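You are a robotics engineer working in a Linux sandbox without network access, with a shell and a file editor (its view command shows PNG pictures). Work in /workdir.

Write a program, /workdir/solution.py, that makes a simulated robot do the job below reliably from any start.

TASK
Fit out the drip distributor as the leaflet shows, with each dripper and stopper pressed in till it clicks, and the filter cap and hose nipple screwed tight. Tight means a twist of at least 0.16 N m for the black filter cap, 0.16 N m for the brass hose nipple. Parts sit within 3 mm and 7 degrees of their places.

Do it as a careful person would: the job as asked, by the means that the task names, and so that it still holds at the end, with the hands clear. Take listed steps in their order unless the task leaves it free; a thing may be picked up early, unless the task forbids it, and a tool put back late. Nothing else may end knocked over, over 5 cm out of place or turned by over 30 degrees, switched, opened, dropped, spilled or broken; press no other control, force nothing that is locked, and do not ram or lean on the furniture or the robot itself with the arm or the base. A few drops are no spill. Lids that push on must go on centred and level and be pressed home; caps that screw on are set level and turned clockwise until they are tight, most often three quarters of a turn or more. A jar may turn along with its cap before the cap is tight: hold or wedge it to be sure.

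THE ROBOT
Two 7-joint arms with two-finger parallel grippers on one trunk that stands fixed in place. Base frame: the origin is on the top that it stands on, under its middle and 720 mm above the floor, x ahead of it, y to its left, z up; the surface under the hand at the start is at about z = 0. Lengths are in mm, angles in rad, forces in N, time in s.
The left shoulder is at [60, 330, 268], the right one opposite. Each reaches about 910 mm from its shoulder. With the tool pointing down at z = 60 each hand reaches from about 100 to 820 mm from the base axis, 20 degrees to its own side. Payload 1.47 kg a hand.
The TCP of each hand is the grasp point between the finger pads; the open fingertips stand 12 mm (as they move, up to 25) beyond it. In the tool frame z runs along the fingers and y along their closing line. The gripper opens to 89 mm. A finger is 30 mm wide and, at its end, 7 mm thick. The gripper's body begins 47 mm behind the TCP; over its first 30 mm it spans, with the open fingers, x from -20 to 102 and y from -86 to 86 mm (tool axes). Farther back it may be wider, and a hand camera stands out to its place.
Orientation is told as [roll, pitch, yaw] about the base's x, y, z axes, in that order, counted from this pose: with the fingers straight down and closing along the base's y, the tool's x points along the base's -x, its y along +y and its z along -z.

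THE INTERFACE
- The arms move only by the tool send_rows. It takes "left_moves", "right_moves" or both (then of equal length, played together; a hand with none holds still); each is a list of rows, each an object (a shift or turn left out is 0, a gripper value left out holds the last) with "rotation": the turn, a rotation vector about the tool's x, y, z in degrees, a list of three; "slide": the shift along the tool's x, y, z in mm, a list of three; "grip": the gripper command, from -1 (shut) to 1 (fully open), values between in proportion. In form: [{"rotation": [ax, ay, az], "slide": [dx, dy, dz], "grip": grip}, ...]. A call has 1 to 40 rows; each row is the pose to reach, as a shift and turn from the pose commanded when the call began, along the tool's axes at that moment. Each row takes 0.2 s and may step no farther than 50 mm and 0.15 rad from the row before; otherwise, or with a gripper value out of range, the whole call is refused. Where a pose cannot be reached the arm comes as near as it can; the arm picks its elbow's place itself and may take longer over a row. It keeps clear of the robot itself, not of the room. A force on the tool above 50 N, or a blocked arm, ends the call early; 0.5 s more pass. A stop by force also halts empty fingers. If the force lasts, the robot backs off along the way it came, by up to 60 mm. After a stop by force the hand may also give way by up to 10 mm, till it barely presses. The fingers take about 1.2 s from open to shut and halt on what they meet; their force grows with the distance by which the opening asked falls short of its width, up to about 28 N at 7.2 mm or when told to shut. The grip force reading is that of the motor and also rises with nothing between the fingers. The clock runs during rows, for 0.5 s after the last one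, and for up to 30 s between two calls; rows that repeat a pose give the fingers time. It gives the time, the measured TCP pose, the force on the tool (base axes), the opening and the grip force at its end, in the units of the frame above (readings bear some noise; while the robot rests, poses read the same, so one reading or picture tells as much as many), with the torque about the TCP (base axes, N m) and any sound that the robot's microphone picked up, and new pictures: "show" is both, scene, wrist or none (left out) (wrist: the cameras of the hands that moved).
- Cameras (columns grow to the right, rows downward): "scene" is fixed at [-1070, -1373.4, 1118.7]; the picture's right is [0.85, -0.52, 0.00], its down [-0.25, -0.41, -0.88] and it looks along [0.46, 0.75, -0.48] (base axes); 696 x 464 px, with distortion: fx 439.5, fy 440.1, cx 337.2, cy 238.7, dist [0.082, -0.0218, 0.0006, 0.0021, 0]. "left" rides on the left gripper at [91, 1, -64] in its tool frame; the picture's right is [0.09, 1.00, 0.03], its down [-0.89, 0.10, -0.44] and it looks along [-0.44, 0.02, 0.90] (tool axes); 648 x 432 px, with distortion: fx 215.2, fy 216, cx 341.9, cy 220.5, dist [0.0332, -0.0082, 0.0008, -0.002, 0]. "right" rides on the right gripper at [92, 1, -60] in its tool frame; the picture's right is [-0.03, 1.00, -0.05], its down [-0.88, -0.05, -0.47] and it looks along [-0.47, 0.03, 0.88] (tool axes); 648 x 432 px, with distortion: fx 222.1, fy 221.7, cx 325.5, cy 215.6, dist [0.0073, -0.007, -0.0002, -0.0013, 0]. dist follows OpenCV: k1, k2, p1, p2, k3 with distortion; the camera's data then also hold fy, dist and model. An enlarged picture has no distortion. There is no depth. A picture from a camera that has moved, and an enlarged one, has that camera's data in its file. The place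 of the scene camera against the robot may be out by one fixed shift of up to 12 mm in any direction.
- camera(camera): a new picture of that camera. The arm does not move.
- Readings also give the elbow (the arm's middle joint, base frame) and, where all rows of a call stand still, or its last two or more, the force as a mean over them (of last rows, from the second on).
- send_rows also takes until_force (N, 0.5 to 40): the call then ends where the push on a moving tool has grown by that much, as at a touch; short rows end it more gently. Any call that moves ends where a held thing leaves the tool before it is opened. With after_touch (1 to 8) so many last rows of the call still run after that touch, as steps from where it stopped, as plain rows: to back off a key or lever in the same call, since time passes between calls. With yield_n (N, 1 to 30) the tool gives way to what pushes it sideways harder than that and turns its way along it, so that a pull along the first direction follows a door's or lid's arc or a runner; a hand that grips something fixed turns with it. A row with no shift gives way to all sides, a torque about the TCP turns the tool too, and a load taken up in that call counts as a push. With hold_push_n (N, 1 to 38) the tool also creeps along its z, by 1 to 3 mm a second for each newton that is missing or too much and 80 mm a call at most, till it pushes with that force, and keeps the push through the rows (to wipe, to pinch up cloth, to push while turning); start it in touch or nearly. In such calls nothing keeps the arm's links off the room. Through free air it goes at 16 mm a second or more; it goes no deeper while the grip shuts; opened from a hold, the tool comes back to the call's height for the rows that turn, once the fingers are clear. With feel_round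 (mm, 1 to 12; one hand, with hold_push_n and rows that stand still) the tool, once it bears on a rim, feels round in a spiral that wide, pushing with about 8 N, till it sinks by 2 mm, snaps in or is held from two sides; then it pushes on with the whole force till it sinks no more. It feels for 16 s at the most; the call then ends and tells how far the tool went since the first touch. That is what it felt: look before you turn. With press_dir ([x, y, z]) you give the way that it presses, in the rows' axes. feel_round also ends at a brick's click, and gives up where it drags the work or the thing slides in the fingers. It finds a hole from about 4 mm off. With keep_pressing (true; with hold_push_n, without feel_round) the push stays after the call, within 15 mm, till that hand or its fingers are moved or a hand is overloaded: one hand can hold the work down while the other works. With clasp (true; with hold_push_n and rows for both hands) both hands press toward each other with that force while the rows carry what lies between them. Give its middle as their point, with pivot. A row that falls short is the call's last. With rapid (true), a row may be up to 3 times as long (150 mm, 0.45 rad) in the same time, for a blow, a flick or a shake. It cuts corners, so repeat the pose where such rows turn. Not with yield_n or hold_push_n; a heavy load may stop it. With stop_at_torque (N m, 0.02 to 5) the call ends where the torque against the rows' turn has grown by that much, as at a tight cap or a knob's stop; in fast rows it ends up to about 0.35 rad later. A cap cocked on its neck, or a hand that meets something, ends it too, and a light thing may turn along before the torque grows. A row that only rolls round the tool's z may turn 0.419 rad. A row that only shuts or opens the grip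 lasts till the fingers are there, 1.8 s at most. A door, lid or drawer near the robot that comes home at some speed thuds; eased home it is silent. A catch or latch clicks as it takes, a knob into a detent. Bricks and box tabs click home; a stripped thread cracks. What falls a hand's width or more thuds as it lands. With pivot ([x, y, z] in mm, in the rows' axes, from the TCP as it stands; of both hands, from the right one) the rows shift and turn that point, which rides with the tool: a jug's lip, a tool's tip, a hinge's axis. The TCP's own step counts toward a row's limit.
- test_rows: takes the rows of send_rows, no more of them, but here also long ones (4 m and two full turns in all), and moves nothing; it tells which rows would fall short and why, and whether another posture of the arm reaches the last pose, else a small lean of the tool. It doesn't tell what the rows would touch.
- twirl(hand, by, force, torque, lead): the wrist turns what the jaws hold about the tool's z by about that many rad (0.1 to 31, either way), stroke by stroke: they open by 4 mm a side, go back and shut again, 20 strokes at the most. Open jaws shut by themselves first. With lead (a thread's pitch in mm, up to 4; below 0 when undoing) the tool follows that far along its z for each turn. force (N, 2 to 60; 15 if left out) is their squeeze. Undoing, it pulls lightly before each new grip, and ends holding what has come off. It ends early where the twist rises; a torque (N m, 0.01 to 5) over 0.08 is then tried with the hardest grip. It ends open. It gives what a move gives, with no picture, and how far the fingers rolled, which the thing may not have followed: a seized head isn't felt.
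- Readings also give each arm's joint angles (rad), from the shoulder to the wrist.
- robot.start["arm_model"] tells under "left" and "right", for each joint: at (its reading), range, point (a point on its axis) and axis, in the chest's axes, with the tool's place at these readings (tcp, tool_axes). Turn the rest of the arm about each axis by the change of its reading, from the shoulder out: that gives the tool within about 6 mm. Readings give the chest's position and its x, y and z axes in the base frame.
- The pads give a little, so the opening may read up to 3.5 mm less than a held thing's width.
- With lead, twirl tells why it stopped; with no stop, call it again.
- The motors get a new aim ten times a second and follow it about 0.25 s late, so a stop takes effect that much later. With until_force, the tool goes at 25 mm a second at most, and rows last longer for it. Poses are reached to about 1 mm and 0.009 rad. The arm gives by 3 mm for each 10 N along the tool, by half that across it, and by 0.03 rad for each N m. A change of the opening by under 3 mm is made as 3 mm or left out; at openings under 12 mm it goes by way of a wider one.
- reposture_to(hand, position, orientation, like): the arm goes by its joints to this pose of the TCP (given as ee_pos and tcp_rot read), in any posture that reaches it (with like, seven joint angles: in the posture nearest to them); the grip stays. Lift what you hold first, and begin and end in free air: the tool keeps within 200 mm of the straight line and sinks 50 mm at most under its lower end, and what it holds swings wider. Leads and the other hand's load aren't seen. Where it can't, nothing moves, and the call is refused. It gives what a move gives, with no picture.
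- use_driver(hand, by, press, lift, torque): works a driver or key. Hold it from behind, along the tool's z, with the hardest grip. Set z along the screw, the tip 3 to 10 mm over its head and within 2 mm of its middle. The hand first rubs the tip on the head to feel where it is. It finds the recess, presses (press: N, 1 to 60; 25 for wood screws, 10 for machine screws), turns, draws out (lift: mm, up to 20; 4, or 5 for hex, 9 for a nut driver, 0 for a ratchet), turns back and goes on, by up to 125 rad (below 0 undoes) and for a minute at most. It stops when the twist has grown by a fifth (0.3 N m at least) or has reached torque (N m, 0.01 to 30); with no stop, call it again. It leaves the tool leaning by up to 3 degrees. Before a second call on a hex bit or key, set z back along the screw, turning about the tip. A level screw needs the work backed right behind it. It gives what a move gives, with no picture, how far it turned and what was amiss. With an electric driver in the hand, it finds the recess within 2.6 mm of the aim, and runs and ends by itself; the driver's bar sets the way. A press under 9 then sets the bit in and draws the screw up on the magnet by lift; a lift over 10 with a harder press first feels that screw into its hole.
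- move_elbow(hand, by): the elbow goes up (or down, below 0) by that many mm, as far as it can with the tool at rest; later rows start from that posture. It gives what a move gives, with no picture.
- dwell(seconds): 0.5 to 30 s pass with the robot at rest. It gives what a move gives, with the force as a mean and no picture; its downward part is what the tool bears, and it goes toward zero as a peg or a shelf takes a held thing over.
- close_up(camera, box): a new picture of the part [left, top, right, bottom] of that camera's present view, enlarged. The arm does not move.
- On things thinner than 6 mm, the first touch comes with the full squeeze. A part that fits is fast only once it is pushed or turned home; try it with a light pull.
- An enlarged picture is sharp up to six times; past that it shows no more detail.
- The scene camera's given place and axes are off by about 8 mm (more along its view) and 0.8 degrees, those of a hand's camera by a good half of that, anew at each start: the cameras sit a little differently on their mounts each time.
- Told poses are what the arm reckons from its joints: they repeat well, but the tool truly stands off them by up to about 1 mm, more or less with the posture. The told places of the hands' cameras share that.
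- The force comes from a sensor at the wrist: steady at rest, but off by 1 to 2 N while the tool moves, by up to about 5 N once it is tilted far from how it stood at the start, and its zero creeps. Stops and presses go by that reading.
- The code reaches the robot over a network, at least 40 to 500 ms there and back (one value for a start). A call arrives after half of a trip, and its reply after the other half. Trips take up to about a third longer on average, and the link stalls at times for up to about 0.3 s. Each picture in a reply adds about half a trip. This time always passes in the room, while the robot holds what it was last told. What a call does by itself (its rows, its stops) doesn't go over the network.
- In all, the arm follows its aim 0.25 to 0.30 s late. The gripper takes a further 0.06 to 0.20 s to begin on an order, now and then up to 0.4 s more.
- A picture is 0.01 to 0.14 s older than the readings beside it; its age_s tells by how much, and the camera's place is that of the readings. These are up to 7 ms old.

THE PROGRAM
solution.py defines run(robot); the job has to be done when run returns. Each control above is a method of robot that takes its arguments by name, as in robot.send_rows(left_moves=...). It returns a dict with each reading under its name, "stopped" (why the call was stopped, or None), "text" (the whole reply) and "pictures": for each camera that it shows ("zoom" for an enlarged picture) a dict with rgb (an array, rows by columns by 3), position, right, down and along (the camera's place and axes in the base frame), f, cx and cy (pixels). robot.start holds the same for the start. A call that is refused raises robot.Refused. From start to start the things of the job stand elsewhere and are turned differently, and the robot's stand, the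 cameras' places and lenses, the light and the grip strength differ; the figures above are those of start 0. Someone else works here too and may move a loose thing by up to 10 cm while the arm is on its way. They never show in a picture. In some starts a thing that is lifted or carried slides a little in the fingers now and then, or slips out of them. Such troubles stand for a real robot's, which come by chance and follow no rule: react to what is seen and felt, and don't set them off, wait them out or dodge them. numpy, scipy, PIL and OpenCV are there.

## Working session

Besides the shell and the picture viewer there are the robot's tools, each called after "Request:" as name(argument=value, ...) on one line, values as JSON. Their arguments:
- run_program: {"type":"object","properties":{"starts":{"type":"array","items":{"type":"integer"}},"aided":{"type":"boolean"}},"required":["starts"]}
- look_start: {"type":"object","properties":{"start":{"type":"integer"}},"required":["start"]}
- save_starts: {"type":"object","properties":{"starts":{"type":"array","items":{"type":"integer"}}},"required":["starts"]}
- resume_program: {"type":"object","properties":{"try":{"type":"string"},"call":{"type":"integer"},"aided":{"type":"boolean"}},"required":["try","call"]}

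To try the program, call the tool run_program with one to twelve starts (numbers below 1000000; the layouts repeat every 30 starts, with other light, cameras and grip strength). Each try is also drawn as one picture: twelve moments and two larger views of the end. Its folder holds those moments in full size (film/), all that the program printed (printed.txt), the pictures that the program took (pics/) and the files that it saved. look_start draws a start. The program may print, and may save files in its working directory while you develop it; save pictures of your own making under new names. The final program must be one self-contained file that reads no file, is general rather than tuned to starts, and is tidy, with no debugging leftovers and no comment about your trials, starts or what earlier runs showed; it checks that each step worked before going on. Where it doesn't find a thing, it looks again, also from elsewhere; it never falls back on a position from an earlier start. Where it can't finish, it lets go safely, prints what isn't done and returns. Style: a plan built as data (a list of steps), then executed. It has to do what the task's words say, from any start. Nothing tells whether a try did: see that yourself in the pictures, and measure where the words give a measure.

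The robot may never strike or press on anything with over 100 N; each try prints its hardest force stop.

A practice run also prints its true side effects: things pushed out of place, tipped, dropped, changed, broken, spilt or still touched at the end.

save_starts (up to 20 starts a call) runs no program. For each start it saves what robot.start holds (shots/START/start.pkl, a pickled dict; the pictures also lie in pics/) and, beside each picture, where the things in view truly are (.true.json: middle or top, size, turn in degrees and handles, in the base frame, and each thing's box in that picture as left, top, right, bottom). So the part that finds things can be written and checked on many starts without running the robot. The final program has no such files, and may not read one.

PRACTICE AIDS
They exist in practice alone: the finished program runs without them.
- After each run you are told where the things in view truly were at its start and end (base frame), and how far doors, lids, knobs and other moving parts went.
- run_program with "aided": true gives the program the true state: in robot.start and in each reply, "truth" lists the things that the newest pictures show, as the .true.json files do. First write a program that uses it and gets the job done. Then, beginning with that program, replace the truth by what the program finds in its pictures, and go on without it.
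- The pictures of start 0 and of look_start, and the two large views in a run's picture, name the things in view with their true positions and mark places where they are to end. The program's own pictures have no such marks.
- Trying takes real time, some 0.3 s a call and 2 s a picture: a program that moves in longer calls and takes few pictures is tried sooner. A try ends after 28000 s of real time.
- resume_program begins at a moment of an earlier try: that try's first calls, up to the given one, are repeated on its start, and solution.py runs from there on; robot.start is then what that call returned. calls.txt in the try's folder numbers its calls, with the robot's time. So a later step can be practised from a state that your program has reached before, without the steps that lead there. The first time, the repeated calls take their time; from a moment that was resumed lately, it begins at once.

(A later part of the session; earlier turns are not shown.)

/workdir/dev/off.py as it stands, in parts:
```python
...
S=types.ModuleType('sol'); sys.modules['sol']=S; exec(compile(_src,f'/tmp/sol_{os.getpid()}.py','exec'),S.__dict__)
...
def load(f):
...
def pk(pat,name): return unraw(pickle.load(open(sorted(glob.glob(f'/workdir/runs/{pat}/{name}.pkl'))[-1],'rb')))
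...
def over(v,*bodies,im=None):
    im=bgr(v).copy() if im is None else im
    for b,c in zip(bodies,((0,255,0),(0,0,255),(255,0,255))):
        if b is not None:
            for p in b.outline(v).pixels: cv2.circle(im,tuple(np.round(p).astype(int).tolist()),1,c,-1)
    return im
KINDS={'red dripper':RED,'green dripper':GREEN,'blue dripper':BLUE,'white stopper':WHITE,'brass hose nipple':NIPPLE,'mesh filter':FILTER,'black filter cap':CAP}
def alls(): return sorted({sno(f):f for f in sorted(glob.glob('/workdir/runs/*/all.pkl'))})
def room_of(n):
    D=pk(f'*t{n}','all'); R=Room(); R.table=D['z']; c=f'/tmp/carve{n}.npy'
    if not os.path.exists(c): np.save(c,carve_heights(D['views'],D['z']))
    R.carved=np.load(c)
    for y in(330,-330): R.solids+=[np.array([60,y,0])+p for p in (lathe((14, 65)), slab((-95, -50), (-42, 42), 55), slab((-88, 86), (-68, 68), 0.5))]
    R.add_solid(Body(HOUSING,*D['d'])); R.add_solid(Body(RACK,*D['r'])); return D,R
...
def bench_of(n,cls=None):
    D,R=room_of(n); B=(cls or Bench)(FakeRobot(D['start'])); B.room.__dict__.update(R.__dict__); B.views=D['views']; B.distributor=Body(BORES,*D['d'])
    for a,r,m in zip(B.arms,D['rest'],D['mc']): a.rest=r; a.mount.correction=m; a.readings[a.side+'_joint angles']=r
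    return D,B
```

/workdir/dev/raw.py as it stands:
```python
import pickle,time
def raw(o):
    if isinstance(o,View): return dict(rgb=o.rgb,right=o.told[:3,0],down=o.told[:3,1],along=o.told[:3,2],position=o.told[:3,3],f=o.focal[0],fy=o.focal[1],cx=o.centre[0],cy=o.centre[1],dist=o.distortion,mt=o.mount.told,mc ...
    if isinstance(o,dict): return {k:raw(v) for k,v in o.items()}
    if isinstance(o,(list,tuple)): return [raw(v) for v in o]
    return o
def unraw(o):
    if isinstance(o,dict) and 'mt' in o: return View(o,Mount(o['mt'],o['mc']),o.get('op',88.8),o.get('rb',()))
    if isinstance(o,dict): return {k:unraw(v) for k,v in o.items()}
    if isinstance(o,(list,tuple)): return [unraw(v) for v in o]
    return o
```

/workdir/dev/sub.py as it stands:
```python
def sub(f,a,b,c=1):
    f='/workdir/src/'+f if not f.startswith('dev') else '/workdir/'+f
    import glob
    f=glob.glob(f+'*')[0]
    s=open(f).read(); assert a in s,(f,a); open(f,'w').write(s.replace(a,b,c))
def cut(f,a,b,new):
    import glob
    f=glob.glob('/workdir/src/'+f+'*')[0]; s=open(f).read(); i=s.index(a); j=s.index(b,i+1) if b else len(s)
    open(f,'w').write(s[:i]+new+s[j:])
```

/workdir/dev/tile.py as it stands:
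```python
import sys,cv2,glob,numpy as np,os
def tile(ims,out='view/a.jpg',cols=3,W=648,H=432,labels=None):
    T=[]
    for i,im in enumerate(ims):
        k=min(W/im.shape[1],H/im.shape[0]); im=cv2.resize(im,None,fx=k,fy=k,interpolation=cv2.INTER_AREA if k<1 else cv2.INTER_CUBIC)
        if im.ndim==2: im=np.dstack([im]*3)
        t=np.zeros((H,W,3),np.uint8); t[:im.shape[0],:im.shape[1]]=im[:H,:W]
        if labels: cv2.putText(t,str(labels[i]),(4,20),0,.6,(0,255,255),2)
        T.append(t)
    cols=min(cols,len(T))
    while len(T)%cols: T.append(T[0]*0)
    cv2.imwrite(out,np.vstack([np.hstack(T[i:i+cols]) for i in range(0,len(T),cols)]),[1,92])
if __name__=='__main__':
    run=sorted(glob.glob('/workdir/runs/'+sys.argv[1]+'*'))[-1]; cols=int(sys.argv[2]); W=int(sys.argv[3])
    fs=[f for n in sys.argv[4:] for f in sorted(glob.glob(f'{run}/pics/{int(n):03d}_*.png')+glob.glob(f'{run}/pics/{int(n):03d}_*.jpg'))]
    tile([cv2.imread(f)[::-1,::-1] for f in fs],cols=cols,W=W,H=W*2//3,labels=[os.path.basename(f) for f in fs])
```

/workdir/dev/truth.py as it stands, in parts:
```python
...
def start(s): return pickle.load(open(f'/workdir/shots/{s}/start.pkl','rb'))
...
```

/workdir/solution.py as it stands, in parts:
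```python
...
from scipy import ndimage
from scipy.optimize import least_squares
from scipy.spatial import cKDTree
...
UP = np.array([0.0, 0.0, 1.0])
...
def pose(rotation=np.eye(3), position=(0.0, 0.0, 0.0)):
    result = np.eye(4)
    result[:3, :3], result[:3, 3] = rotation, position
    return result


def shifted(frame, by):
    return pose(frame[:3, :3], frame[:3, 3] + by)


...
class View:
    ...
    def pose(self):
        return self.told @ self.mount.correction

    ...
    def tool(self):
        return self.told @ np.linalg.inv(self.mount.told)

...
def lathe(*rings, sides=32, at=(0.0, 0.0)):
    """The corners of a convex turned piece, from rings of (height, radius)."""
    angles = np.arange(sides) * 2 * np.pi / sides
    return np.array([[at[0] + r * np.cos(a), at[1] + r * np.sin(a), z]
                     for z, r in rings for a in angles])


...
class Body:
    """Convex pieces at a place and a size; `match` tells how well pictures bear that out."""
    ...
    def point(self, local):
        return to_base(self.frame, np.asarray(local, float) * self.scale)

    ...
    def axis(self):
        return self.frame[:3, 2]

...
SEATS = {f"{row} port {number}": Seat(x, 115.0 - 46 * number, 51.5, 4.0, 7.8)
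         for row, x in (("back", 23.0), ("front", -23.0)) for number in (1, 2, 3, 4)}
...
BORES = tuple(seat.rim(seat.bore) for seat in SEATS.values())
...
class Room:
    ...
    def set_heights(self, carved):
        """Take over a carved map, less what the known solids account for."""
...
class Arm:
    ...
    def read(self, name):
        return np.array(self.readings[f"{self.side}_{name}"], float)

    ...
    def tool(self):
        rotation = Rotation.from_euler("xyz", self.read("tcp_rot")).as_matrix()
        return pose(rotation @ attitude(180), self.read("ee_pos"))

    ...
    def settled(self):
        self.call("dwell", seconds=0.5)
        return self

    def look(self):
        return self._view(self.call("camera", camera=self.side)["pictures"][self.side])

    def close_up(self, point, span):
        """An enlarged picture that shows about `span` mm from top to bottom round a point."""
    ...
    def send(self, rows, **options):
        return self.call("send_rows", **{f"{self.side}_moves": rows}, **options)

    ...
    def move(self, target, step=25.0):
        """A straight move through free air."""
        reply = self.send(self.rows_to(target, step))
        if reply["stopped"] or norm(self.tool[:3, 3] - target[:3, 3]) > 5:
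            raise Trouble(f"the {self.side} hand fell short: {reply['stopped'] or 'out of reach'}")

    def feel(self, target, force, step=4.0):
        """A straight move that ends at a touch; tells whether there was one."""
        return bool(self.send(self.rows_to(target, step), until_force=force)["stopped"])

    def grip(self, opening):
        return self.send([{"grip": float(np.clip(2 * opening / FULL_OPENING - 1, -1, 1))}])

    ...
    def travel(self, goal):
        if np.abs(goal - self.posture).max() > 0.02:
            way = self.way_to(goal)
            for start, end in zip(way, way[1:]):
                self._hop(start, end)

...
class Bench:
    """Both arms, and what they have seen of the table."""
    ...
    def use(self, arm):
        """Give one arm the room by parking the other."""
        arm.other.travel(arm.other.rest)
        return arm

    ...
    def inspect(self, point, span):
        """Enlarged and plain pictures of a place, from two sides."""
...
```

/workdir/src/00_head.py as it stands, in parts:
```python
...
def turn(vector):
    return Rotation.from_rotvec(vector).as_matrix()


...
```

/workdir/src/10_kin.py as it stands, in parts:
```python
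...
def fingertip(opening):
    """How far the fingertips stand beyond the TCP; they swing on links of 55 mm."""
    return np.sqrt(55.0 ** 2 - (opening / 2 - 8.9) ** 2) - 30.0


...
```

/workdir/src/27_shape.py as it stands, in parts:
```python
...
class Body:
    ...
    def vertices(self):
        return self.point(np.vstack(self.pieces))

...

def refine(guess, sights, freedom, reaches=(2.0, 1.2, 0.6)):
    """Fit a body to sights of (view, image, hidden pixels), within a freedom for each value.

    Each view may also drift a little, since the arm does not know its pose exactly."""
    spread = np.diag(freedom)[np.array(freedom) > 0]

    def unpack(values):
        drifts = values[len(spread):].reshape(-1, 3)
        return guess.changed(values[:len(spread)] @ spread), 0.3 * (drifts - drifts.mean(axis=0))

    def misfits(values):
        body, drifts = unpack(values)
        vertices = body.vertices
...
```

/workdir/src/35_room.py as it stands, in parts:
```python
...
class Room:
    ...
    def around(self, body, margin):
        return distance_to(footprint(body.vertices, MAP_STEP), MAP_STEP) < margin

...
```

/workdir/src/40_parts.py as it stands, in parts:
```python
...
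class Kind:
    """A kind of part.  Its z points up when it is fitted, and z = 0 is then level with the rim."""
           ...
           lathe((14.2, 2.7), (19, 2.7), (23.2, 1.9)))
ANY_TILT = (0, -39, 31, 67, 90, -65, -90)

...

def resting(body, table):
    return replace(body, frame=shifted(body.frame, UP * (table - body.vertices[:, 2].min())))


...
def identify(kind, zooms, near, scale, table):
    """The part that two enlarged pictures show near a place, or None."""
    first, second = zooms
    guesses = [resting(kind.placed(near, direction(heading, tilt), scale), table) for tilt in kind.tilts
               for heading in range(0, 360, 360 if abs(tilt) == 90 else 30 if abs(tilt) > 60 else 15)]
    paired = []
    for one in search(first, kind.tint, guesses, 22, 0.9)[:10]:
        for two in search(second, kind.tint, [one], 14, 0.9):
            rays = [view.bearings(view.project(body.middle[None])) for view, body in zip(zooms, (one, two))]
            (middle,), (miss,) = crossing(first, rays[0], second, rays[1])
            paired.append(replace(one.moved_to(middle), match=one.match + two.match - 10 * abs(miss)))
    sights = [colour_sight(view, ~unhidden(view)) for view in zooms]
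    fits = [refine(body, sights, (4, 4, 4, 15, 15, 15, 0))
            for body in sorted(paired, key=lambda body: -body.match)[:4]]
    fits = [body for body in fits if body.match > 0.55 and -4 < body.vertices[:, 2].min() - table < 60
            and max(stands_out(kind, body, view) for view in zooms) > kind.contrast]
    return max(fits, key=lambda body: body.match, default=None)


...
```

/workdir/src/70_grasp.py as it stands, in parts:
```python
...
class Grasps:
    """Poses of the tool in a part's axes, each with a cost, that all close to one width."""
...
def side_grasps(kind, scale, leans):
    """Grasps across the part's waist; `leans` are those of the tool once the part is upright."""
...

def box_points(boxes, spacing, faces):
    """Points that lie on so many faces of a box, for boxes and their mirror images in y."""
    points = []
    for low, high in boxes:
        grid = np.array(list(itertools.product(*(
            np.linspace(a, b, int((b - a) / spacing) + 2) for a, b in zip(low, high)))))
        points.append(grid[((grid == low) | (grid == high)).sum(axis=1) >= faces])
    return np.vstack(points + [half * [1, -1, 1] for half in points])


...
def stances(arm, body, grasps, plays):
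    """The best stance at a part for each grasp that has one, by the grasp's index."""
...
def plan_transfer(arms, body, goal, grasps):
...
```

```bash
cd /workdir && python - <<'E'
exec(open('dev/sub.py').read())
cut('40','STEM = ','ANY_TILT','''STEM = lathe((-10, 2.8), (-8.8, 4), (0, 4))
DRIPPER = (lathe((0, 9.2), (0.8, 10), (13.1, 10), (14, 9.1)), STEM,
           lathe((14, 2.8), (18.8, 2.8), (23, 1.9)))
''')
cut('40','RED = ','def resting','''RED = Kind("red dripper", DRIPPER, lambda r, g, b: r - g - abs(g - b) / 2, 0.3, (0.5, 13.5, 10), ANY_TILT)
GREEN = replace(RED, name="green dripper", tint=lambda r, g, b: g - np.maximum(r, b), contrast=0.15)
BLUE = replace(RED, name="blue dripper", tint=lambda r, g, b: b - (r + g) / 2)
WHITE = Kind("white stopper", (lathe((0, 8), (13, 8), (14, 7)), STEM),
             lambda r, g, b: b, 0.1, (0.3, 13.5, 8), ANY_TILT)
NIPPLE = Kind("hose nipple", (lathe((0, 14), (13, 14), sides=6), lathe((-12, 6.9), (-10.8, 8), (0, 8)),
                              lathe((13, 8), (31.2, 8), (33, 6.7))),
              lambda r, g, b: g - b, 0.15, (0, 13, 13), (0, 30, -20, 90, -90))
FILTER = Kind("mesh filter", (lathe((-33, 11), (-32, 12.1), (20, 12.1), (21, 11)),),
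              lambda r, g, b: b + 3 * np.maximum(g - b, 0), 0.06, (-30, 20, 12), (90, 0))
CAP = Kind("filter cap", (lathe((-12, 21.5), (24.3, 21.5), (26, 20.3)),),
           lambda r, g, b: b - 1.4 * r, 0.04, (-10, 24, 21.5), (90, 0))


''')
sub('40','-4 < body.vertices','-8 < body.vertices')
sub('27','reaches=(2.0, 1.2, 0.6)):','reaches=(2.0, 1.2, 0.6), axes=np.eye(3)):')
sub('27','spread = np.diag(freedom)[np.array(freedom) > 0]','spread = np.diag(freedom)[np.array(freedom) > 0] @ block_diag(axes.T, axes.T, 1)')
sub('00','from scipy.optimize','from scipy.linalg import block_diag\nfrom scipy.optimize')
E
cat > dev/cache.py <<'E'
import glob,os,re
np.set_printoptions(precision=1,suppress=True,linewidth=170)
def cached(B,robot):
    for f in sorted(glob.glob('/workdir/cache/*.pkl')):
        D=pickle.load(open(f,'rb'))
        if abs(D['f']-robot.start['pictures']['left']['f'])<1e-6: break
    else: return False
    B.room.table,B.room.solids=D['z'],D['solids']; B.room.set_heights(D['carved'].astype(np.float32)); B.distributor=Body(BORES,*D['d']); B.views=unraw(D['views'])
    for a,r,m in zip(B.arms,D['rest'],D['mc']): a.rest=r; a.mount.correction=m; a.move(shifted(a.tool,UP*max(0,400-a.tool[2,3])),40)
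    for a in sorted(B.arms,key=lambda a:-a.outward*a.tool[1,3]): a.travel(a.rest)
    B.D=D; return True
E
mkdir -p cache; cat > dev/mkcache.py <<'E'
exec(open('dev/off.py').read())
for n in alls():
    D,R=room_of(n)
    pickle.dump(dict(f=D['start']['pictures']['left']['f'],z=D['z'],solids=R.solids,carved=R.carved.astype(np.uint16),d=D['d'],views=raw(D['views']),rest=D['rest'],mc=D['mc'],parts=[t for t,_,_ in D['parts']]),open(f'cache/{n}.pkl','wb'))
    if n==42: print([(t['name'][:5],t['centre']) for t,_,_ in D['parts']])
E
python dev/mkcache.py
cat > dev/x8.py <<'E'
PICS=[]
def st(a,tag,r=None,ref=0):
    print(tag,a.tool[:3,3]-ref,'F',a.read('contact_force'),'w',a.opening,(r or {}).get('stopped'),re.findall(r'[^\n]*(?:ound|lick|felt|twirl|roll)[^\n]*',(r or {}).get('text','')))
def run(robot):
    B=Bench(robot); assert cached(B,robot); sc=B.distributor.scale
    try:
      for i,k,seat in ((3,RED,'back port 1'),(0,NIPPLE,'inlet')):
        t=B.D['parts'][i]; Z,W=B.inspect(np.array(t['centre']),80); b=identify(k,Z,np.array(t['centre']),sc,B.room.table); b=resting(b,B.room.table-1.9*(k is NIPPLE))
        s=SEATS[seat]; g=Body(k.pieces,pose(position=B.distributor.point([s.x,s.y,s.top])),sc)
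        T=plan_transfer(B.arms,b,g,side_grasps(k,sc,(-45,-37,-30,50,57,65,75))); a=B.use(T.arm); S=T.taking; print(k.name,T.cost,a.side,b.axis@S.tool[:3,:3])
        a.grip(S.opening); a.travel(S.posture); PICS.append((a.settled().close_up(b.middle,70),b.frame)); st(a,'hover',None,S.tool[:3,3])
        a.move(shifted(S.tool,UP*45)); a.feel(S.tool,6); st(a,'down',a.readings,S.tool[:3,3]); st(a,'shut',a.grip(0),S.tool[:3,3])
        held=np.linalg.inv(a.tool)@b.frame; a.move(shifted(a.tool,UP*70),10); st(a,'up'); PICS.append((a.close_up((a.tool@held)[:3,3],60),a.tool@held))
        B.room.carved[B.room.around(b,13)]=0; B.room.set_heights(B.room.carved)
        L=stances(a,g,Grasps(T.width,np.linalg.inv(held)[None],np.zeros(1)),LEAVING)[0]; a.travel(L.posture); ref=L.tool[:3,3]
        a.move(shifted(L.tool,UP*40)); PICS.append((a.close_up(g.frame[:3,3],90),a.tool@held)); PICS.append((a.look(),a.tool@held))
        a.move(shifted(L.tool,UP*16),8); st(a,'over',None,ref)
        for F in (3,6,12,20,30,38) if k is RED else (3,6):
            a.feel(shifted(a.tool,UP*(ref[2]-a.tool[2,3]-8)),F,1.5); st(a,f'feel{F}',a.readings,ref)
            if F==3: print(a.readings['text'])
            if 'lick' in a.readings['text']: break
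            if F==6 and a.tool[2,3]-ref[2]>7:
                st(a,'round',a.send([{}]*2,hold_push_n=12,feel_round=4,press_dir=(-a.tool[2,:3]).tolist()),ref)
        PICS.append((a.close_up(g.frame[:3,3],60),g.frame)); st(a,'open',a.grip(L.opening),ref); a.move(shifted(a.tool,UP*70),10)
        Z,W=B.inspect(g.middle,80); PICS.extend((z,g.frame) for z in Z)
    finally: pickle.dump(raw(PICS),open('p.pkl','wb'))
E
cat src/*.py dev/raw.py dev/cache.py dev/x8.py > solution.py
```

```text
[('brass', [96.0, -112.0, 7.0]), ('black', [351.0, -214.0, 15.0]), ('mesh ', [155.0, -253.0, 23.0]), ('red d', [155.0, -486.0, 5.0]), ('white', [107.0, -497.0, 3.0]), ('blue ', [132.0, -554.0, 5.0]), ('green', [64.0, -583.0, 5.0]), ('red d', [215.0, -627.0, 5.0]), ('red d', [353.0, -631.0, 5.0]), ('blue ', [432.0, -682.0, 5.0]), ('white', [149.0, -701.0, 3.0])]
```

Request:
run_program(starts=[42], aided=true)

```text
start 42: the program crashed; ended at 45 s after 32 calls; force stops 0; side effects: none; picture: runs/015_start42/film.png
truly, at the start (base frame, mm): mesh filter middle [155.0, -253.0, 23.0], turned 106.0 degrees; red dripper middle [155.0, -486.0, 5.0], turned 84.0 degrees; green dripper middle [64.0, -583.0, 5.0], turned -136.0 degrees; white stopper middle [149.0, -701.0, 3.0], turned -128.0 degrees; red dripper middle [353.0, -631.0, 5.0], turned -41.0 degrees; blue dripper middle [432.0, -682.0, 5.0], turned 158.0 degrees; white stopper middle [107.0, -497.0, 3.0], turned 167.0 degrees; red dripper middle [215.0, -627.0, 5.0], turned 5.0 degrees; blue dripper middle [132.0, -554.0, 5.0], turned -5.0 degrees; black filter cap middle [351.0, -214.0, 15.0], turned -81.0 degrees; brass hose nipple middle [96.0, -112.0, 7.0], turned 40.0 degrees; drip distributor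 leaflet middle [576.0, -233.0, 124.0], turned -102.0 degrees; steel hoop middle [420.0, 62.0, 2.0], turned -104.0 degrees; brass spreader middle [247.0, -700.0, 4.0], turned -95.0 degrees; pressing plate middle [217.0, 83.0, 42.0], turned -85.0 degrees; red yoke middle [301.0, 183.0, 2.0], turned -3.0 degrees
truly, at the end (base frame, mm): mesh filter middle [155.0, -253.0, 23.0], turned 106.0 degrees; red dripper middle [358.0, -408.0, 9.0], turned 50.0 degrees; green dripper middle [64.0, -583.0, 5.0], turned -136.0 degrees; white stopper middle [149.0, -701.0, 3.0], turned -128.0 degrees; red dripper middle [353.0, -631.0, 5.0], turned -41.0 degrees; blue dripper middle [432.0, -682.0, 5.0], turned 158.0 degrees; white stopper middle [107.0, -497.0, 3.0], turned 167.0 degrees; red dripper middle [215.0, -627.0, 5.0], turned 5.0 degrees; blue dripper middle [132.0, -554.0, 5.0], turned -5.0 degrees; black filter cap middle [351.0, -214.0, 15.0], turned -81.0 degrees; brass hose nipple middle [96.0, -112.0, 7.0], turned 40.0 degrees; drip distributor leaflet middle [576.0, -233.0, 124.0], turned -102.0 degrees; red valve disc middle [331.0, -728.0, -1.0], turned -55.0 degrees; brass spreader middle [247.0, -700.0, 4.0], turned -95.0 degrees; black piston nut middle [432.0, -759.0, 1.0], turned -32.0 degrees; pump piston leaflet middle [579.0, -757.0, 124.0], turned -85.0 degrees
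red dripper 4.516671516927685 right [ 0.8 -0.  -0.6]
hover [ 0.5  4.3 58.9] F [-0.2 -0.5  1.4] w 38.1 None []
down [0.4 0.1 0.4] F [ 0.  -0.5  1.4] w 37.6 None []
shut [0.4 0.1 0.5] F [-0.2 -0.5  1.4] w 21.6 None []
up [ 152.3 -496.4   95.9] F [ 0.  -0.5  1.3] w 21.6 None []
Traceback (most recent call last):
  File "solution.py", line 1479, in run
    L=stances(a,g,Grasps(T.width,np.linalg.inv(held)[None],np.zeros(1)),LEAVING)[0]; a.travel(L.posture); ref=L.tool[:3,3]
                                                                                     ~~~~~~~~^^^^^^^^^^^
  File "solution.py", line 1158, in travel
    self._hop(start, end)
    ~~~~~~~~~^^^^^^^^^^^^
  File "solution.py", line 1152, in _hop
    return self._hop((start + end) / 2, end)
           ~~~~~~~~~^^^^^^^^^^^^^^^^^^^^^^^^
  File "solution.py", line 1152, in _hop
    return self._hop((start + end) / 2, end)
           ~~~~~~~~~^^^^^^^^^^^^^^^^^^^^^^^^
  File "solution.py", line 1149, in _hop
    raise Trouble(f"the {self.side} arm was stopped: {reply['stopped']}")
<run_path>.Trouble: the right arm was stopped: stopped (right hand): the held thing left the tool; the commanded pose is now the measured one
```

```bash
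cd /workdir && tail -14 runs/015_start42/calls.txt | cut -c1-330; cat > dev/v1.py <<'E'
exec(open('dev/off.py').read())
P=pk(sys.argv[1],'p'); sc=float(sys.argv[2]); K=[eval(k) for k in sys.argv[3:]]
tile([over(v,Body(K[min(i,len(K)-1)].pieces,f,sc)) for i,(v,f) in enumerate(P)],cols=4,W=480,H=320)
E
python dev/v1.py '015*' 1.078 RED
```

```text
18 25.7 s reposture_to
19 28.1 s reposture_to
20 29.1 s reposture_to
21 30.2 s dwell
22 30.4 s close_up
23 31.2 s send_rows
24 34.2 s send_rows
25 35.7 s send_rows
26 37.9 s send_rows
27 38.0 s close_up
28 39.3 s reposture_to
29 41.6 s reposture_to
30 43.4 s reposture_to
31 44.6 s reposture_to
```

View /workdir/view/a.jpg

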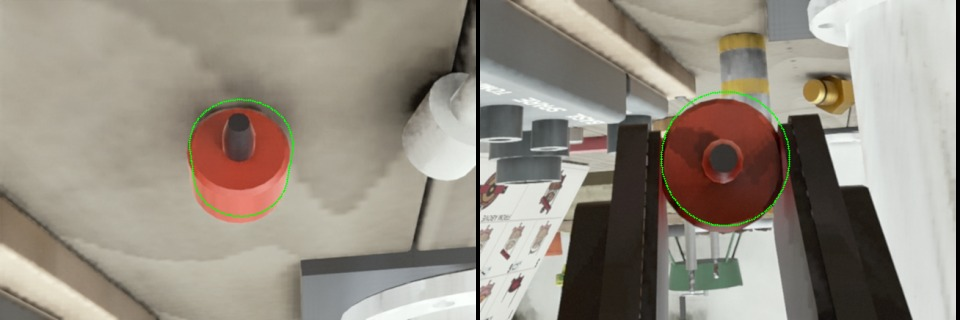

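View /workdir/runs/015_start42/film.png

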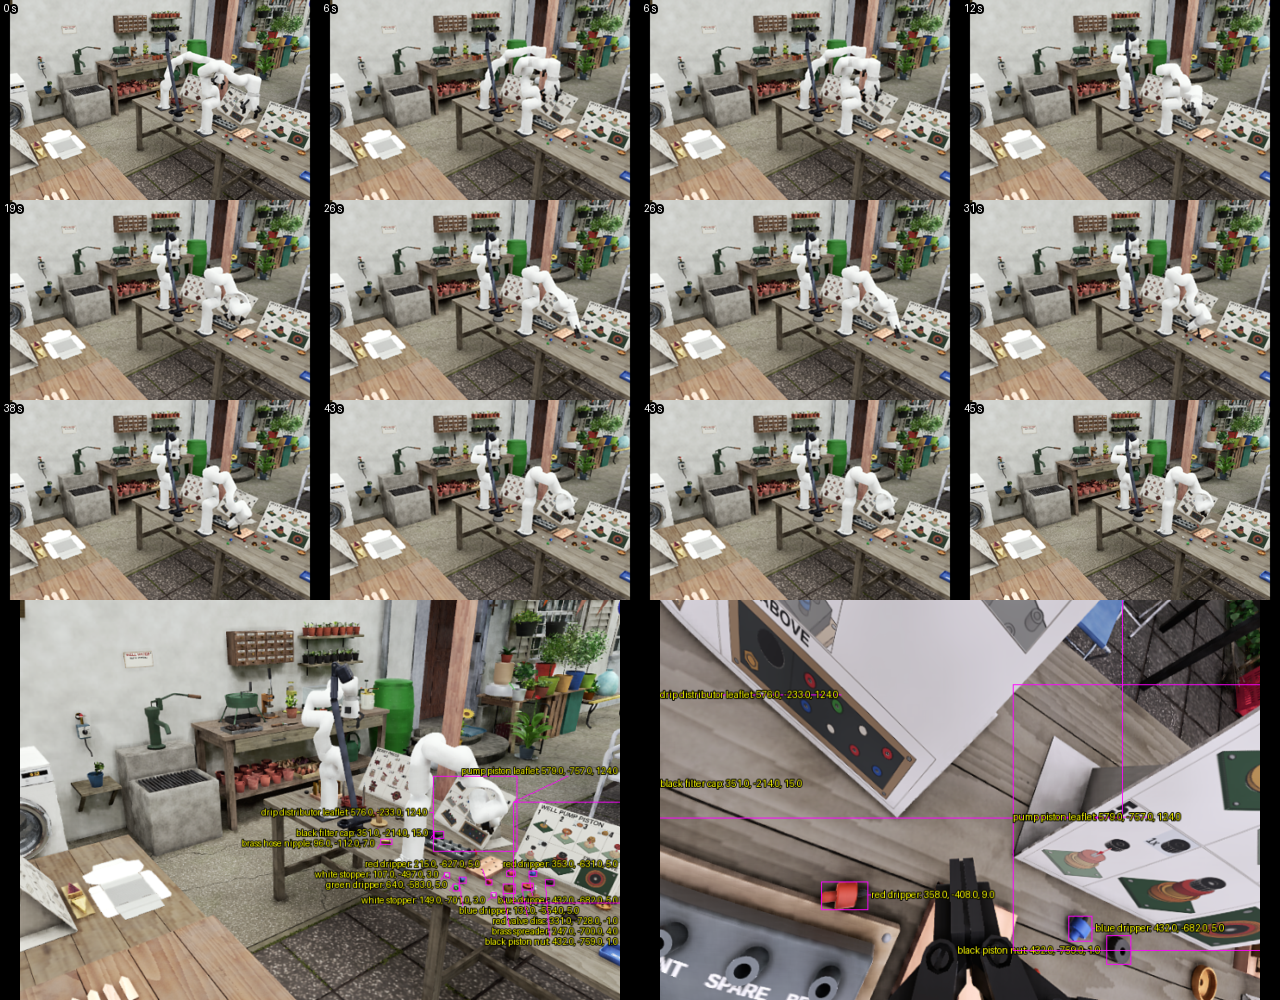

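```bash
cd /workdir && python - <<'E'
exec(open('dev/sub.py').read())
sub('dev/x8',"for i,k,seat in ((3,RED,'back port 1'),(0,NIPPLE,'inlet')):","for i,k,seat in {94:((6,RED,'back port 1'),(2,NIPPLE,'inlet')),107:((3,BLUE,'front port 4'),(2,NIPPLE,'inlet')),108:((9,BLUE,'front port 4'),(1,NIPPLE,'inlet'))}[round(sc*100)]:")
sub('dev/x8',"PICS.append((a.look(),a.tool@held))","pass")
sub('dev/x8',"if F==3: print(a.readings['text'])","if F==3 and sc<1 and k is RED: print(a.readings['text'])")
sub('dev/x8',"if k is RED else","if k is not NIPPLE else")
E
cat src/*.py dev/raw.py dev/cache.py dev/x8.py > solution.py
```

```text
(no output)
```

Request:
run_program(starts=[39,55], aided=true)

```text
start 39: the program crashed; ended at 16 s after 12 calls; force stops 0; side effects: none; picture: runs/016_start39/film.png
truly, at the start (base frame, mm): mesh filter middle [177.0, 66.0, 21.0], turned -47.0 degrees; red dripper middle [-21.0, -481.0, 5.0], turned 89.0 degrees; green dripper middle [338.0, -587.0, 5.0], turned -132.0 degrees; white stopper middle [242.0, -608.0, 3.0], turned -14.0 degrees; red dripper middle [215.0, -518.0, 17.0], turned -138.0 degrees; blue dripper middle [87.0, -484.0, 5.0], turned -120.0 degrees; white stopper middle [345.0, -521.0, 3.0], turned -135.0 degrees; red dripper middle [74.0, -431.0, 5.0], turned -91.0 degrees; blue dripper middle [56.0, -564.0, 5.0], turned 103.0 degrees; black filter cap middle [328.0, -113.0, 13.0], turned 18.0 degrees; brass hose nipple middle [308.0, -205.0, 7.0], turned 149.0 degrees; drip distributor leaflet middle [592.0, -254.0, 126.0], turned -78.0 degrees; steel hoop middle [391.0, 95.0, 3.0], turned -143.0 degrees; brass spreader middle [113.0, -643.0, 5.0], turned -106.0 degrees; black piston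 nut middle [240.0, -737.0, 3.0], turned -126.0 degrees; split leather middle [165.0, -908.0, 1.0], turned -38.0 degrees
truly, at the end (base frame, mm): mesh filter middle [177.0, 66.0, 21.0], turned -47.0 degrees; red dripper middle [-21.0, -481.0, 5.0], turned 89.0 degrees; green dripper middle [338.0, -587.0, 5.0], turned -132.0 degrees; white stopper middle [242.0, -608.0, 3.0], turned -14.0 degrees; red dripper middle [215.0, -518.0, 17.0], turned -138.0 degrees; blue dripper middle [87.0, -484.0, 5.0], turned -120.0 degrees; white stopper middle [345.0, -521.0, 3.0], turned -135.0 degrees; red dripper middle [74.0, -431.0, 5.0], turned -91.0 degrees; blue dripper middle [56.0, -564.0, 5.0], turned 103.0 degrees; black filter cap middle [328.0, -113.0, 13.0], turned 18.0 degrees; brass hose nipple middle [308.0, -205.0, 7.0], turned 149.0 degrees; red valve disc middle [285.0, -684.0, 0.0], turned -148.0 degrees; pump piston leaflet middle [479.0, -738.0, 126.0], turned -92.0 degrees; drip distributor leaflet middle [592.0, -254.0, 126.0], turned -78.0 degrees; black piston nut middle [240.0, -737.0, 3.0], turned -126.0 degrees; brass spreader middle [113.0, -643.0, 5.0], turned -106.0 degrees
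Traceback (most recent call last):
  File "solution.py", line 1474, in run
    T=plan_transfer(B.arms,b,g,side_grasps(k,sc,(-45,-37,-30,50,57,65,75))); a=B.use(T.arm); S=T.taking; print(k.name,T.cost,a.side,b.axis@S.tool[:3,:3])
                                                                               ~~~~~^^^^^^^
  File "solution.py", line 1224, in use
    arm.other.travel(arm.other.rest)
    ^^^^^^^^^
AttributeError: 'NoneType' object has no attribute 'other'

start 55: the program crashed; ended at 86 s after 52 calls; force stops 0; side effects: none; picture: runs/016_start55/film.png
truly, at the start (base frame, mm): mesh filter middle [176.0, 774.0, 22.0], turned 110.0 degrees; red dripper middle [55.0, 234.0, 3.0], turned 95.0 degrees; green dripper middle [322.0, 277.0, 3.0], turned 7.0 degrees; white stopper middle [344.0, 92.0, 1.0], turned -94.0 degrees; red dripper middle [456.0, 261.0, 3.0], turned 138.0 degrees; blue dripper middle [181.0, 277.0, 14.0], turned -6.0 degrees; white stopper middle [395.0, 274.0, 1.0], turned -25.0 degrees; red dripper middle [3.0, 210.0, 3.0], turned -166.0 degrees; blue dripper middle [60.0, 153.0, 3.0], turned -169.0 degrees; black filter cap middle [362.0, 564.0, 13.0], turned -55.0 degrees; brass hose nipple middle [105.0, 727.0, 6.0], turned -67.0 degrees; pump piston leaflet middle [489.0, -29.0, 116.0], turned -92.0 degrees; red valve disc middle [289.0, 74.0, -2.0], turned -81.0 degrees; black piston nut middle [315.0, -52.0, 0.0], turned -57.0 degrees; pressing plate middle [246.0, 887.0, 43.0], turned -95.0 degrees; brass spreader middle [197.0, 62.0, 3.0], turned -137.0 degrees
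truly, at the end (base frame, mm): mesh filter middle [176.0, 774.0, 22.0], turned 110.0 degrees; red dripper middle [55.0, 234.0, 3.0], turned 95.0 degrees; green dripper middle [322.0, 277.0, 3.0], turned 7.0 degrees; white stopper middle [344.0, 92.0, 1.0], turned -94.0 degrees; red dripper middle [456.0, 261.0, 3.0], turned 138.0 degrees; blue dripper middle [181.0, 277.0, 14.0], turned -6.0 degrees; white stopper middle [395.0, 274.0, 1.0], turned -25.0 degrees; red dripper middle [3.0, 210.0, 3.0], turned -166.0 degrees; blue dripper middle [214.0, 327.0, 56.0], turned -70.0 degrees; black filter cap middle [362.0, 564.0, 13.0], turned -55.0 degrees; brass hose nipple middle [105.0, 727.0, 6.0], turned -67.0 degrees; red valve disc middle [289.0, 74.0, -2.0], turned -81.0 degrees; brass spreader middle [197.0, 62.0, 3.0], turned -137.0 degrees; black piston nut middle [315.0, -52.0, 0.0], turned -57.0 degrees; drip distributor leaflet middle [597.0, 482.0, 116.0], turned -91.0 degrees; pump piston leaflet middle [489.0, -29.0, 116.0], turned -92.0 degrees
blue dripper 3.52372796163156 right [-0.7  0.  -0.7]
hover [-4.4 -1.1 58.4] F [-0.2 -0.3  0.2] w 37.4 None []
down [-0.2  0.2  0.3] F [ 0.  -0.1  0.2] w 37.4 None []
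shut [-0.2  0.3  0.5] F [0.  0.1 0.2] w 21.7 None []
up [ 73.1 155.4  93.4] F [-0.2 -0.1 -0.2] w 21.7 None []
over [-0.   0.2 16.1] F [-0.5  0.   0.6] w 21.7 None []
feel3 [ 0.2  0.6 12.4] F [0.3 0.  1.8] w 21.7 stopped in row 6 (right hand): the force on the tool changed by as much as was asked; the commanded pose now lies on the row's line, as far along as the tool got []
feel6 [ 0.3  1.1 12.3] F [ 0.1 -0.3  1.2] w 21.7 stopped in row 5 (right hand): the force on the tool changed by as much as was asked; the commanded pose now lies on the row's line, as far along as the tool got []
round [-1.2 -1.2  2.2] F [ 0.5 -0.4  1.7] w 21.7 stopped in row 2 (right hand): it sank and bears again, or is held from two sides; the commanded pose is now the measured one []
feel12 [-1.2 -1.   2.2] F [ 0.  -0.6  1.9] w 21.7 stopped in row 7 (right hand): the force on the tool changed by as much as was asked; the commanded pose now lies on the row's line, as far along as the tool got []
feel20 [-1.3 -1.1  1.7] F [-0.6 -8.4 15.1] w 21.7 None []
feel30 [-0.8 -1.  -0.1] F [ -0.9 -13.   26.4] w 21.7 None []
feel38 [-1.4  0.5 -4.3] F [ -1.4 -13.1  31.6] w 21.7 None []
open [-1.3  0.3 -4.5] F [ 0.4 -0.1  0.9] w 30.1 None []
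Traceback (most recent call last):
  File "solution.py", line 1488, in run
    PICS.append((a.close_up(g.frame[:3,3],60),g.frame)); st(a,'open',a.grip(L.opening),ref); a.move(shifted(a.tool,UP*70),10)
                                                                                             ~~~~~~^^^^^^^^^^^^^^^^^^^^^^^^^^
  File "solution.py", line 1050, in move
    raise Trouble(f"the {self.side} hand fell short: {reply['stopped'] or 'out of reach'}")
<run_path>.Trouble: the right hand fell short: out of reach
```

```bash
cd /workdir && python dev/v1.py '016*55' 1.079 RED; tail -16 runs/016_start55/calls.txt | tr '\n' ';'
```

```text
35 58.2 s reposture_to;36 59.5 s reposture_to;37 61.5 s reposture_to;38 62.5 s send_rows;39 62.6 s close_up;40 64.0 s send_rows;41 65.8 s send_rows;42 67.4 s send_rows;43 73.6 s send_rows;44 75.6 s send_rows;45 77.7 s send_rows;46 79.7 s send_rows;47 81.6 s send_rows;48 81.8 s close_up;49 83.6 s send_rows;50 85.7 s send_rows;
```

View /workdir/view/a.jpg

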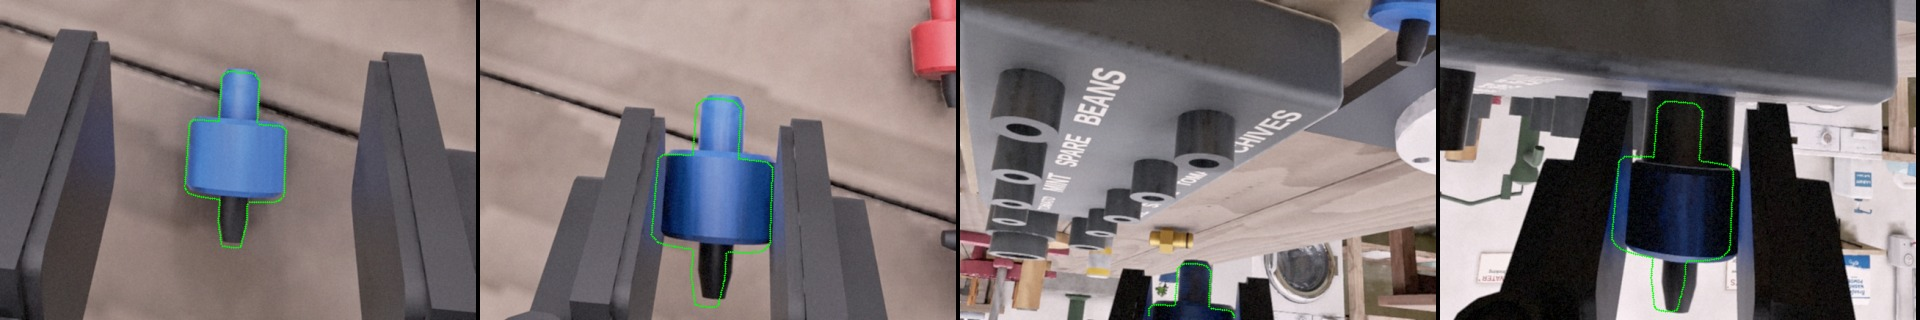

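```bash
cd /workdir && cat > solution.py <<'E'
import numpy as np
from scipy.spatial.transform import Rotation
def run(robot):
    s=robot.start; R=Rotation.from_euler('xyz',s['right_tcp_rot']).as_matrix()@np.diag([-1,1,-1]); d=-R[2]
    def show(r):
        T=r['truth']; T=T['things'] if isinstance(T,dict) else T
        print(r['right_ee_pos'],r['right_contact_force'],[k for k in r if k not in s],[ {k:v for k,v in t.items() if k not in('box','size','yaw','name')} for t in T if t['name'].startswith('blue') and t['centre'][2]>30])
    r=robot.send_rows(right_moves=[{}]*2,hold_push_n=8,feel_round=4,press_dir=d.tolist(),show='wrist'); print(r['text'][:1300]); show(r)
    for F in (12,20,28,38):
        r=robot.send_rows(right_moves=[{}]*8,hold_push_n=F,press_dir=d.tolist(),show='wrist'); show(r); print([l[:150] for l in r['text'].split('\n') if not l.startswith(('left','right','chest','clock'))][:3])
E
```

```text
(no output)
```

Request:
resume_program(try="016_start55", call=42, aided=true)

```text
start 55: the program ran to its end; ended at 79 s after 5 calls; force stops 0; side effects: dh blue is still touched; picture: runs/017_start55/film.png
truly, at the start (base frame, mm): mesh filter middle [176.0, 774.0, 22.0], turned 110.0 degrees; red dripper middle [55.0, 234.0, 3.0], turned 95.0 degrees; green dripper middle [322.0, 277.0, 3.0], turned 7.0 degrees; white stopper middle [344.0, 92.0, 1.0], turned -94.0 degrees; red dripper middle [456.0, 261.0, 3.0], turned 138.0 degrees; blue dripper middle [181.0, 277.0, 14.0], turned -6.0 degrees; white stopper middle [395.0, 274.0, 1.0], turned -25.0 degrees; red dripper middle [3.0, 210.0, 3.0], turned -166.0 degrees; blue dripper middle [60.0, 153.0, 3.0], turned -169.0 degrees; black filter cap middle [362.0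, 564.0, 13.0], turned -55.0 degrees; brass hose nipple middle [105.0, 727.0, 6.0], turned -67.0 degrees; pump piston leaflet middle [489.0, -29.0, 116.0], turned -92.0 degrees; red valve disc middle [289.0, 74.0, -2.0], turned -81.0 degrees; black piston nut middle [315.0, -52.0, 0.0], turned -57.0 degrees; pressing plate middle [246.0, 887.0, 43.0], turned -95.0 degrees; brass spreader middle [197.0, 62.0, 3.0], turned -137.0 degrees
truly, at the end (base frame, mm): mesh filter middle [176.0, 774.0, 22.0], turned 110.0 degrees; red dripper middle [55.0, 234.0, 3.0], turned 95.0 degrees; green dripper middle [322.0, 277.0, 3.0], turned 7.0 degrees; white stopper middle [344.0, 92.0, 1.0], turned -94.0 degrees; red dripper middle [456.0, 261.0, 3.0], turned 138.0 degrees; blue dripper middle [181.0, 277.0, 14.0], turned -6.0 degrees; white stopper middle [395.0, 274.0, 1.0], turned -25.0 degrees; red dripper middle [3.0, 210.0, 3.0], turned -166.0 degrees; blue dripper middle [214.0, 327.0, 56.0], turned -69.0 degrees; black filter cap middle [362.0, 564.0, 13.0], turned -55.0 degrees; brass hose nipple middle [105.0, 727.0, 6.0], turned -67.0 degrees; red valve disc middle [289.0, 74.0, -2.0], turned -81.0 degrees; brass spreader middle [197.0, 62.0, 3.0], turned -137.0 degrees; black piston nut middle [315.0, -52.0, 0.0], turned -57.0 degrees; drip distributor leaflet middle [597.0, 482.0, 116.0], turned -91.0 degrees; pump piston leaflet middle [489.0, -29.0, 116.0], turned -92.0 degrees
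clock: 69.6
left_ee_pos: [-53.0, 640.1, 439.7]
left_tcp_rot: [0.0, 0.002, -1.222]
left_contact_force: [0.5, 0.0, -0.2]
left_mean force: [0.61, 0.05, -0.2]
left_torque: [0.0, 0.07, -0.02]
left_width: 88.9
left_grip_force: 0.1
left_joint angles: [-1.772, -0.428, -0.101, 1.84, -0.044, 1.726, 0.049]
left_elbow: [69.0, 257.0, 556.0]
right_ee_pos: [221.1, 308.0, 70.7]
right_tcp_rot: [-0.002, -0.813, 1.937]
right_contact_force: [-0.5, -0.2, 1.2]
right_mean force: [-1.21, -2.16, 4.27]
right_torque: [-0.04, -0.01, 0.0]
right_width: 21.7
right_grip_force: 28.0
right_joint angles: [0.939, 0.927, 0.119, 1.403, -2.007, -0.602, -1.857]
right_elbow: [212.1, -111.9, 402.0]
right joints allow a turn about the tool's z of: [5.061, -1.92]
the right tool went since the first touch: [0.4, -1.1, -9.1]
chest position: [0.0, -0.2, 268.0]
chest axes: [[1.0, 0.0, 0.0], [0.0, 1.0, 0.0], [0.0, 0.0, 1.0]]
stopped in row 2 (right hand): it sank and bears again, or is held from two sides; the commanded pose is now the measured one
[221.1, 308.0, 70.7] [-0.5, -0.2, 1.2] ['left_mean force', 'right_mean force', 'the right tool went since the first touch', 'stopped in row 2 (right hand)'] [{'centre': [214.0, 327.0, 57.0], 'tilt': 1, 'foot_top_z': [39.0, 75.0]}]
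[221.1, 307.8, 70.1] [-1.5, -7.1, 12.2] ['left_mean force', 'right_mean force'] [{'centre': [214.0, 327.0, 57.0], 'tilt': 1, 'foot_top_z': [39.0, 75.0]}]
[]
[221.2, 307.7, 68.7] [-2.1, -12.1, 19.2] ['left_mean force', 'right_mean force', 'heard'] [{'centre': [214.0, 327.0, 56.0], 'tilt': 1, 'foot_top_z': [38.0, 74.0]}]
['heard: snap']
[220.9, 308.4, 67.5] [-2.5, -15.6, 27.5] ['left_mean force', 'right_mean force'] [{'centre': [214.0, 327.0, 56.0], 'tilt': 1, 'foot_top_z': [38.0, 74.0]}]
[]
[220.4, 309.6, 63.7] [-2.5, -18.7, 37.6] ['left_mean force', 'right_mean force'] [{'centre': [214.0, 327.0, 56.0], 'tilt': 0, 'foot_top_z': [38.0, 74.0]}]
[]
```

```bash
cd /workdir && python - <<'E'
exec(open('dev/sub.py').read())
sub('70','def box_points','''def end_grasps(kind, scale):
    """Grasps from end to end, for a part whose sides are out of reach."""
    width, across_it = (kind.head - kind.foot) * scale, turn([np.pi / 2, 0, 0])
    middle = UP * (kind.head + kind.foot) / 2 * scale
    found = [(pose(rotation, middle - rotation @ [across, 0, fingertip(width) - deep]),
              2 + 6 / deep + abs(across) / 15)
             for rotation in (across_it, across_it.T) for across in range(-12, 13, 4) for deep in (2, 4, 6)]
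    return Grasps(width, *map(np.array, zip(*found)))


def box_points''')
E
cat > dev/t7.py <<'E'
exec(open('dev/off.py').read())
I=[];L=[]
for n in (list(map(int,sys.argv[1:])) or alls()):
    D,B=bench_of(n); sc=D['d'][1]; out=[]
    for t,Z,W in D['parts']:
        k=KINDS[t['name']]
        if k in(CAP,FILTER): continue
        b=identify(k,Z,np.array(t['centre']),sc,D['z'])
        if b is None: out.append(t['name'][:5]+' MISS'); continue
        if b.vertices[:,2].min()-D['z']<4: b=resting(b,D['z']-(1.9 if k is NIPPLE else 0))
        c=[min([G.costs[i]+s.cost for a in B.arms for i,s in stances(a,b,G,TAKING).items()],default=99) for G in (side_grasps(k,sc,[*range(-120,-29,15),*range(60,151,15)]),end_grasps(k,sc))]
        out.append(f"{t['name'][:3]} {c[0]:.0f}/{c[1]:.0f}")
        if c[0]>6: I.append(over(Z[0],b)); L.append(f"{n} {c[0]:.1f}/{c[1]:.1f} t{t['tilt']} z{b.vertices[:,2].min()-D['z']:.0f}")
    print(n,' | '.join(out))
tile(I,cols=6,W=320,H=213,labels=L)
E
python dev/t7.py
```

```text
30 bra 5/99 | gre 99/99 | blu 99/99 | red 3/4 | red 3/99 | whi 3/4 | blu 3/3 | whi 4/3 | red 3/3
32 bra 3/3 | blu 9/99 | red 3/7 | whi 99/8 | whi 3/3 | gre 3/5 | red 4/99 | blu 99/8 | red 3/4
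34 bra 3/3 | blu 5/4 | whi 3/3 | red 3/3 | red 3/4 | gre 3/3 | whi 99/5 | red 3/3 | blu 3/4
36 bra 3/3 | red 5/12 | red 99/99 | blu 4/6 | blu 8/99 | whi 4/4 | whi 3/5 | gre 5/4 | red 3/5
39 bra 4/4 | red 7/7 | red 4/5 | blu 5/5 | red 3/99 | whi 3/6 | blu 3/4 | gre 3/3 | whi 3/4
42 bra 2/3 | red 3/5 | whi 5/5 | blu 3/4 | gre 3/4 | red 3/3 | red 3/3 | blu 3/4 | whi 2/3
46 bra 3/4 | blu 3/4 | red 9/99 | whi 99/99 | red 9/99 | gre 5/5 | blu 99/5 | red 3/4 | whi 3/3
55 bra 3/5 | gre 8/10 | blu 8/99 | whi 2/3 | red 3/3 | red 7/99 | red 5/6 | blu 3/6 | whi 3/4
```

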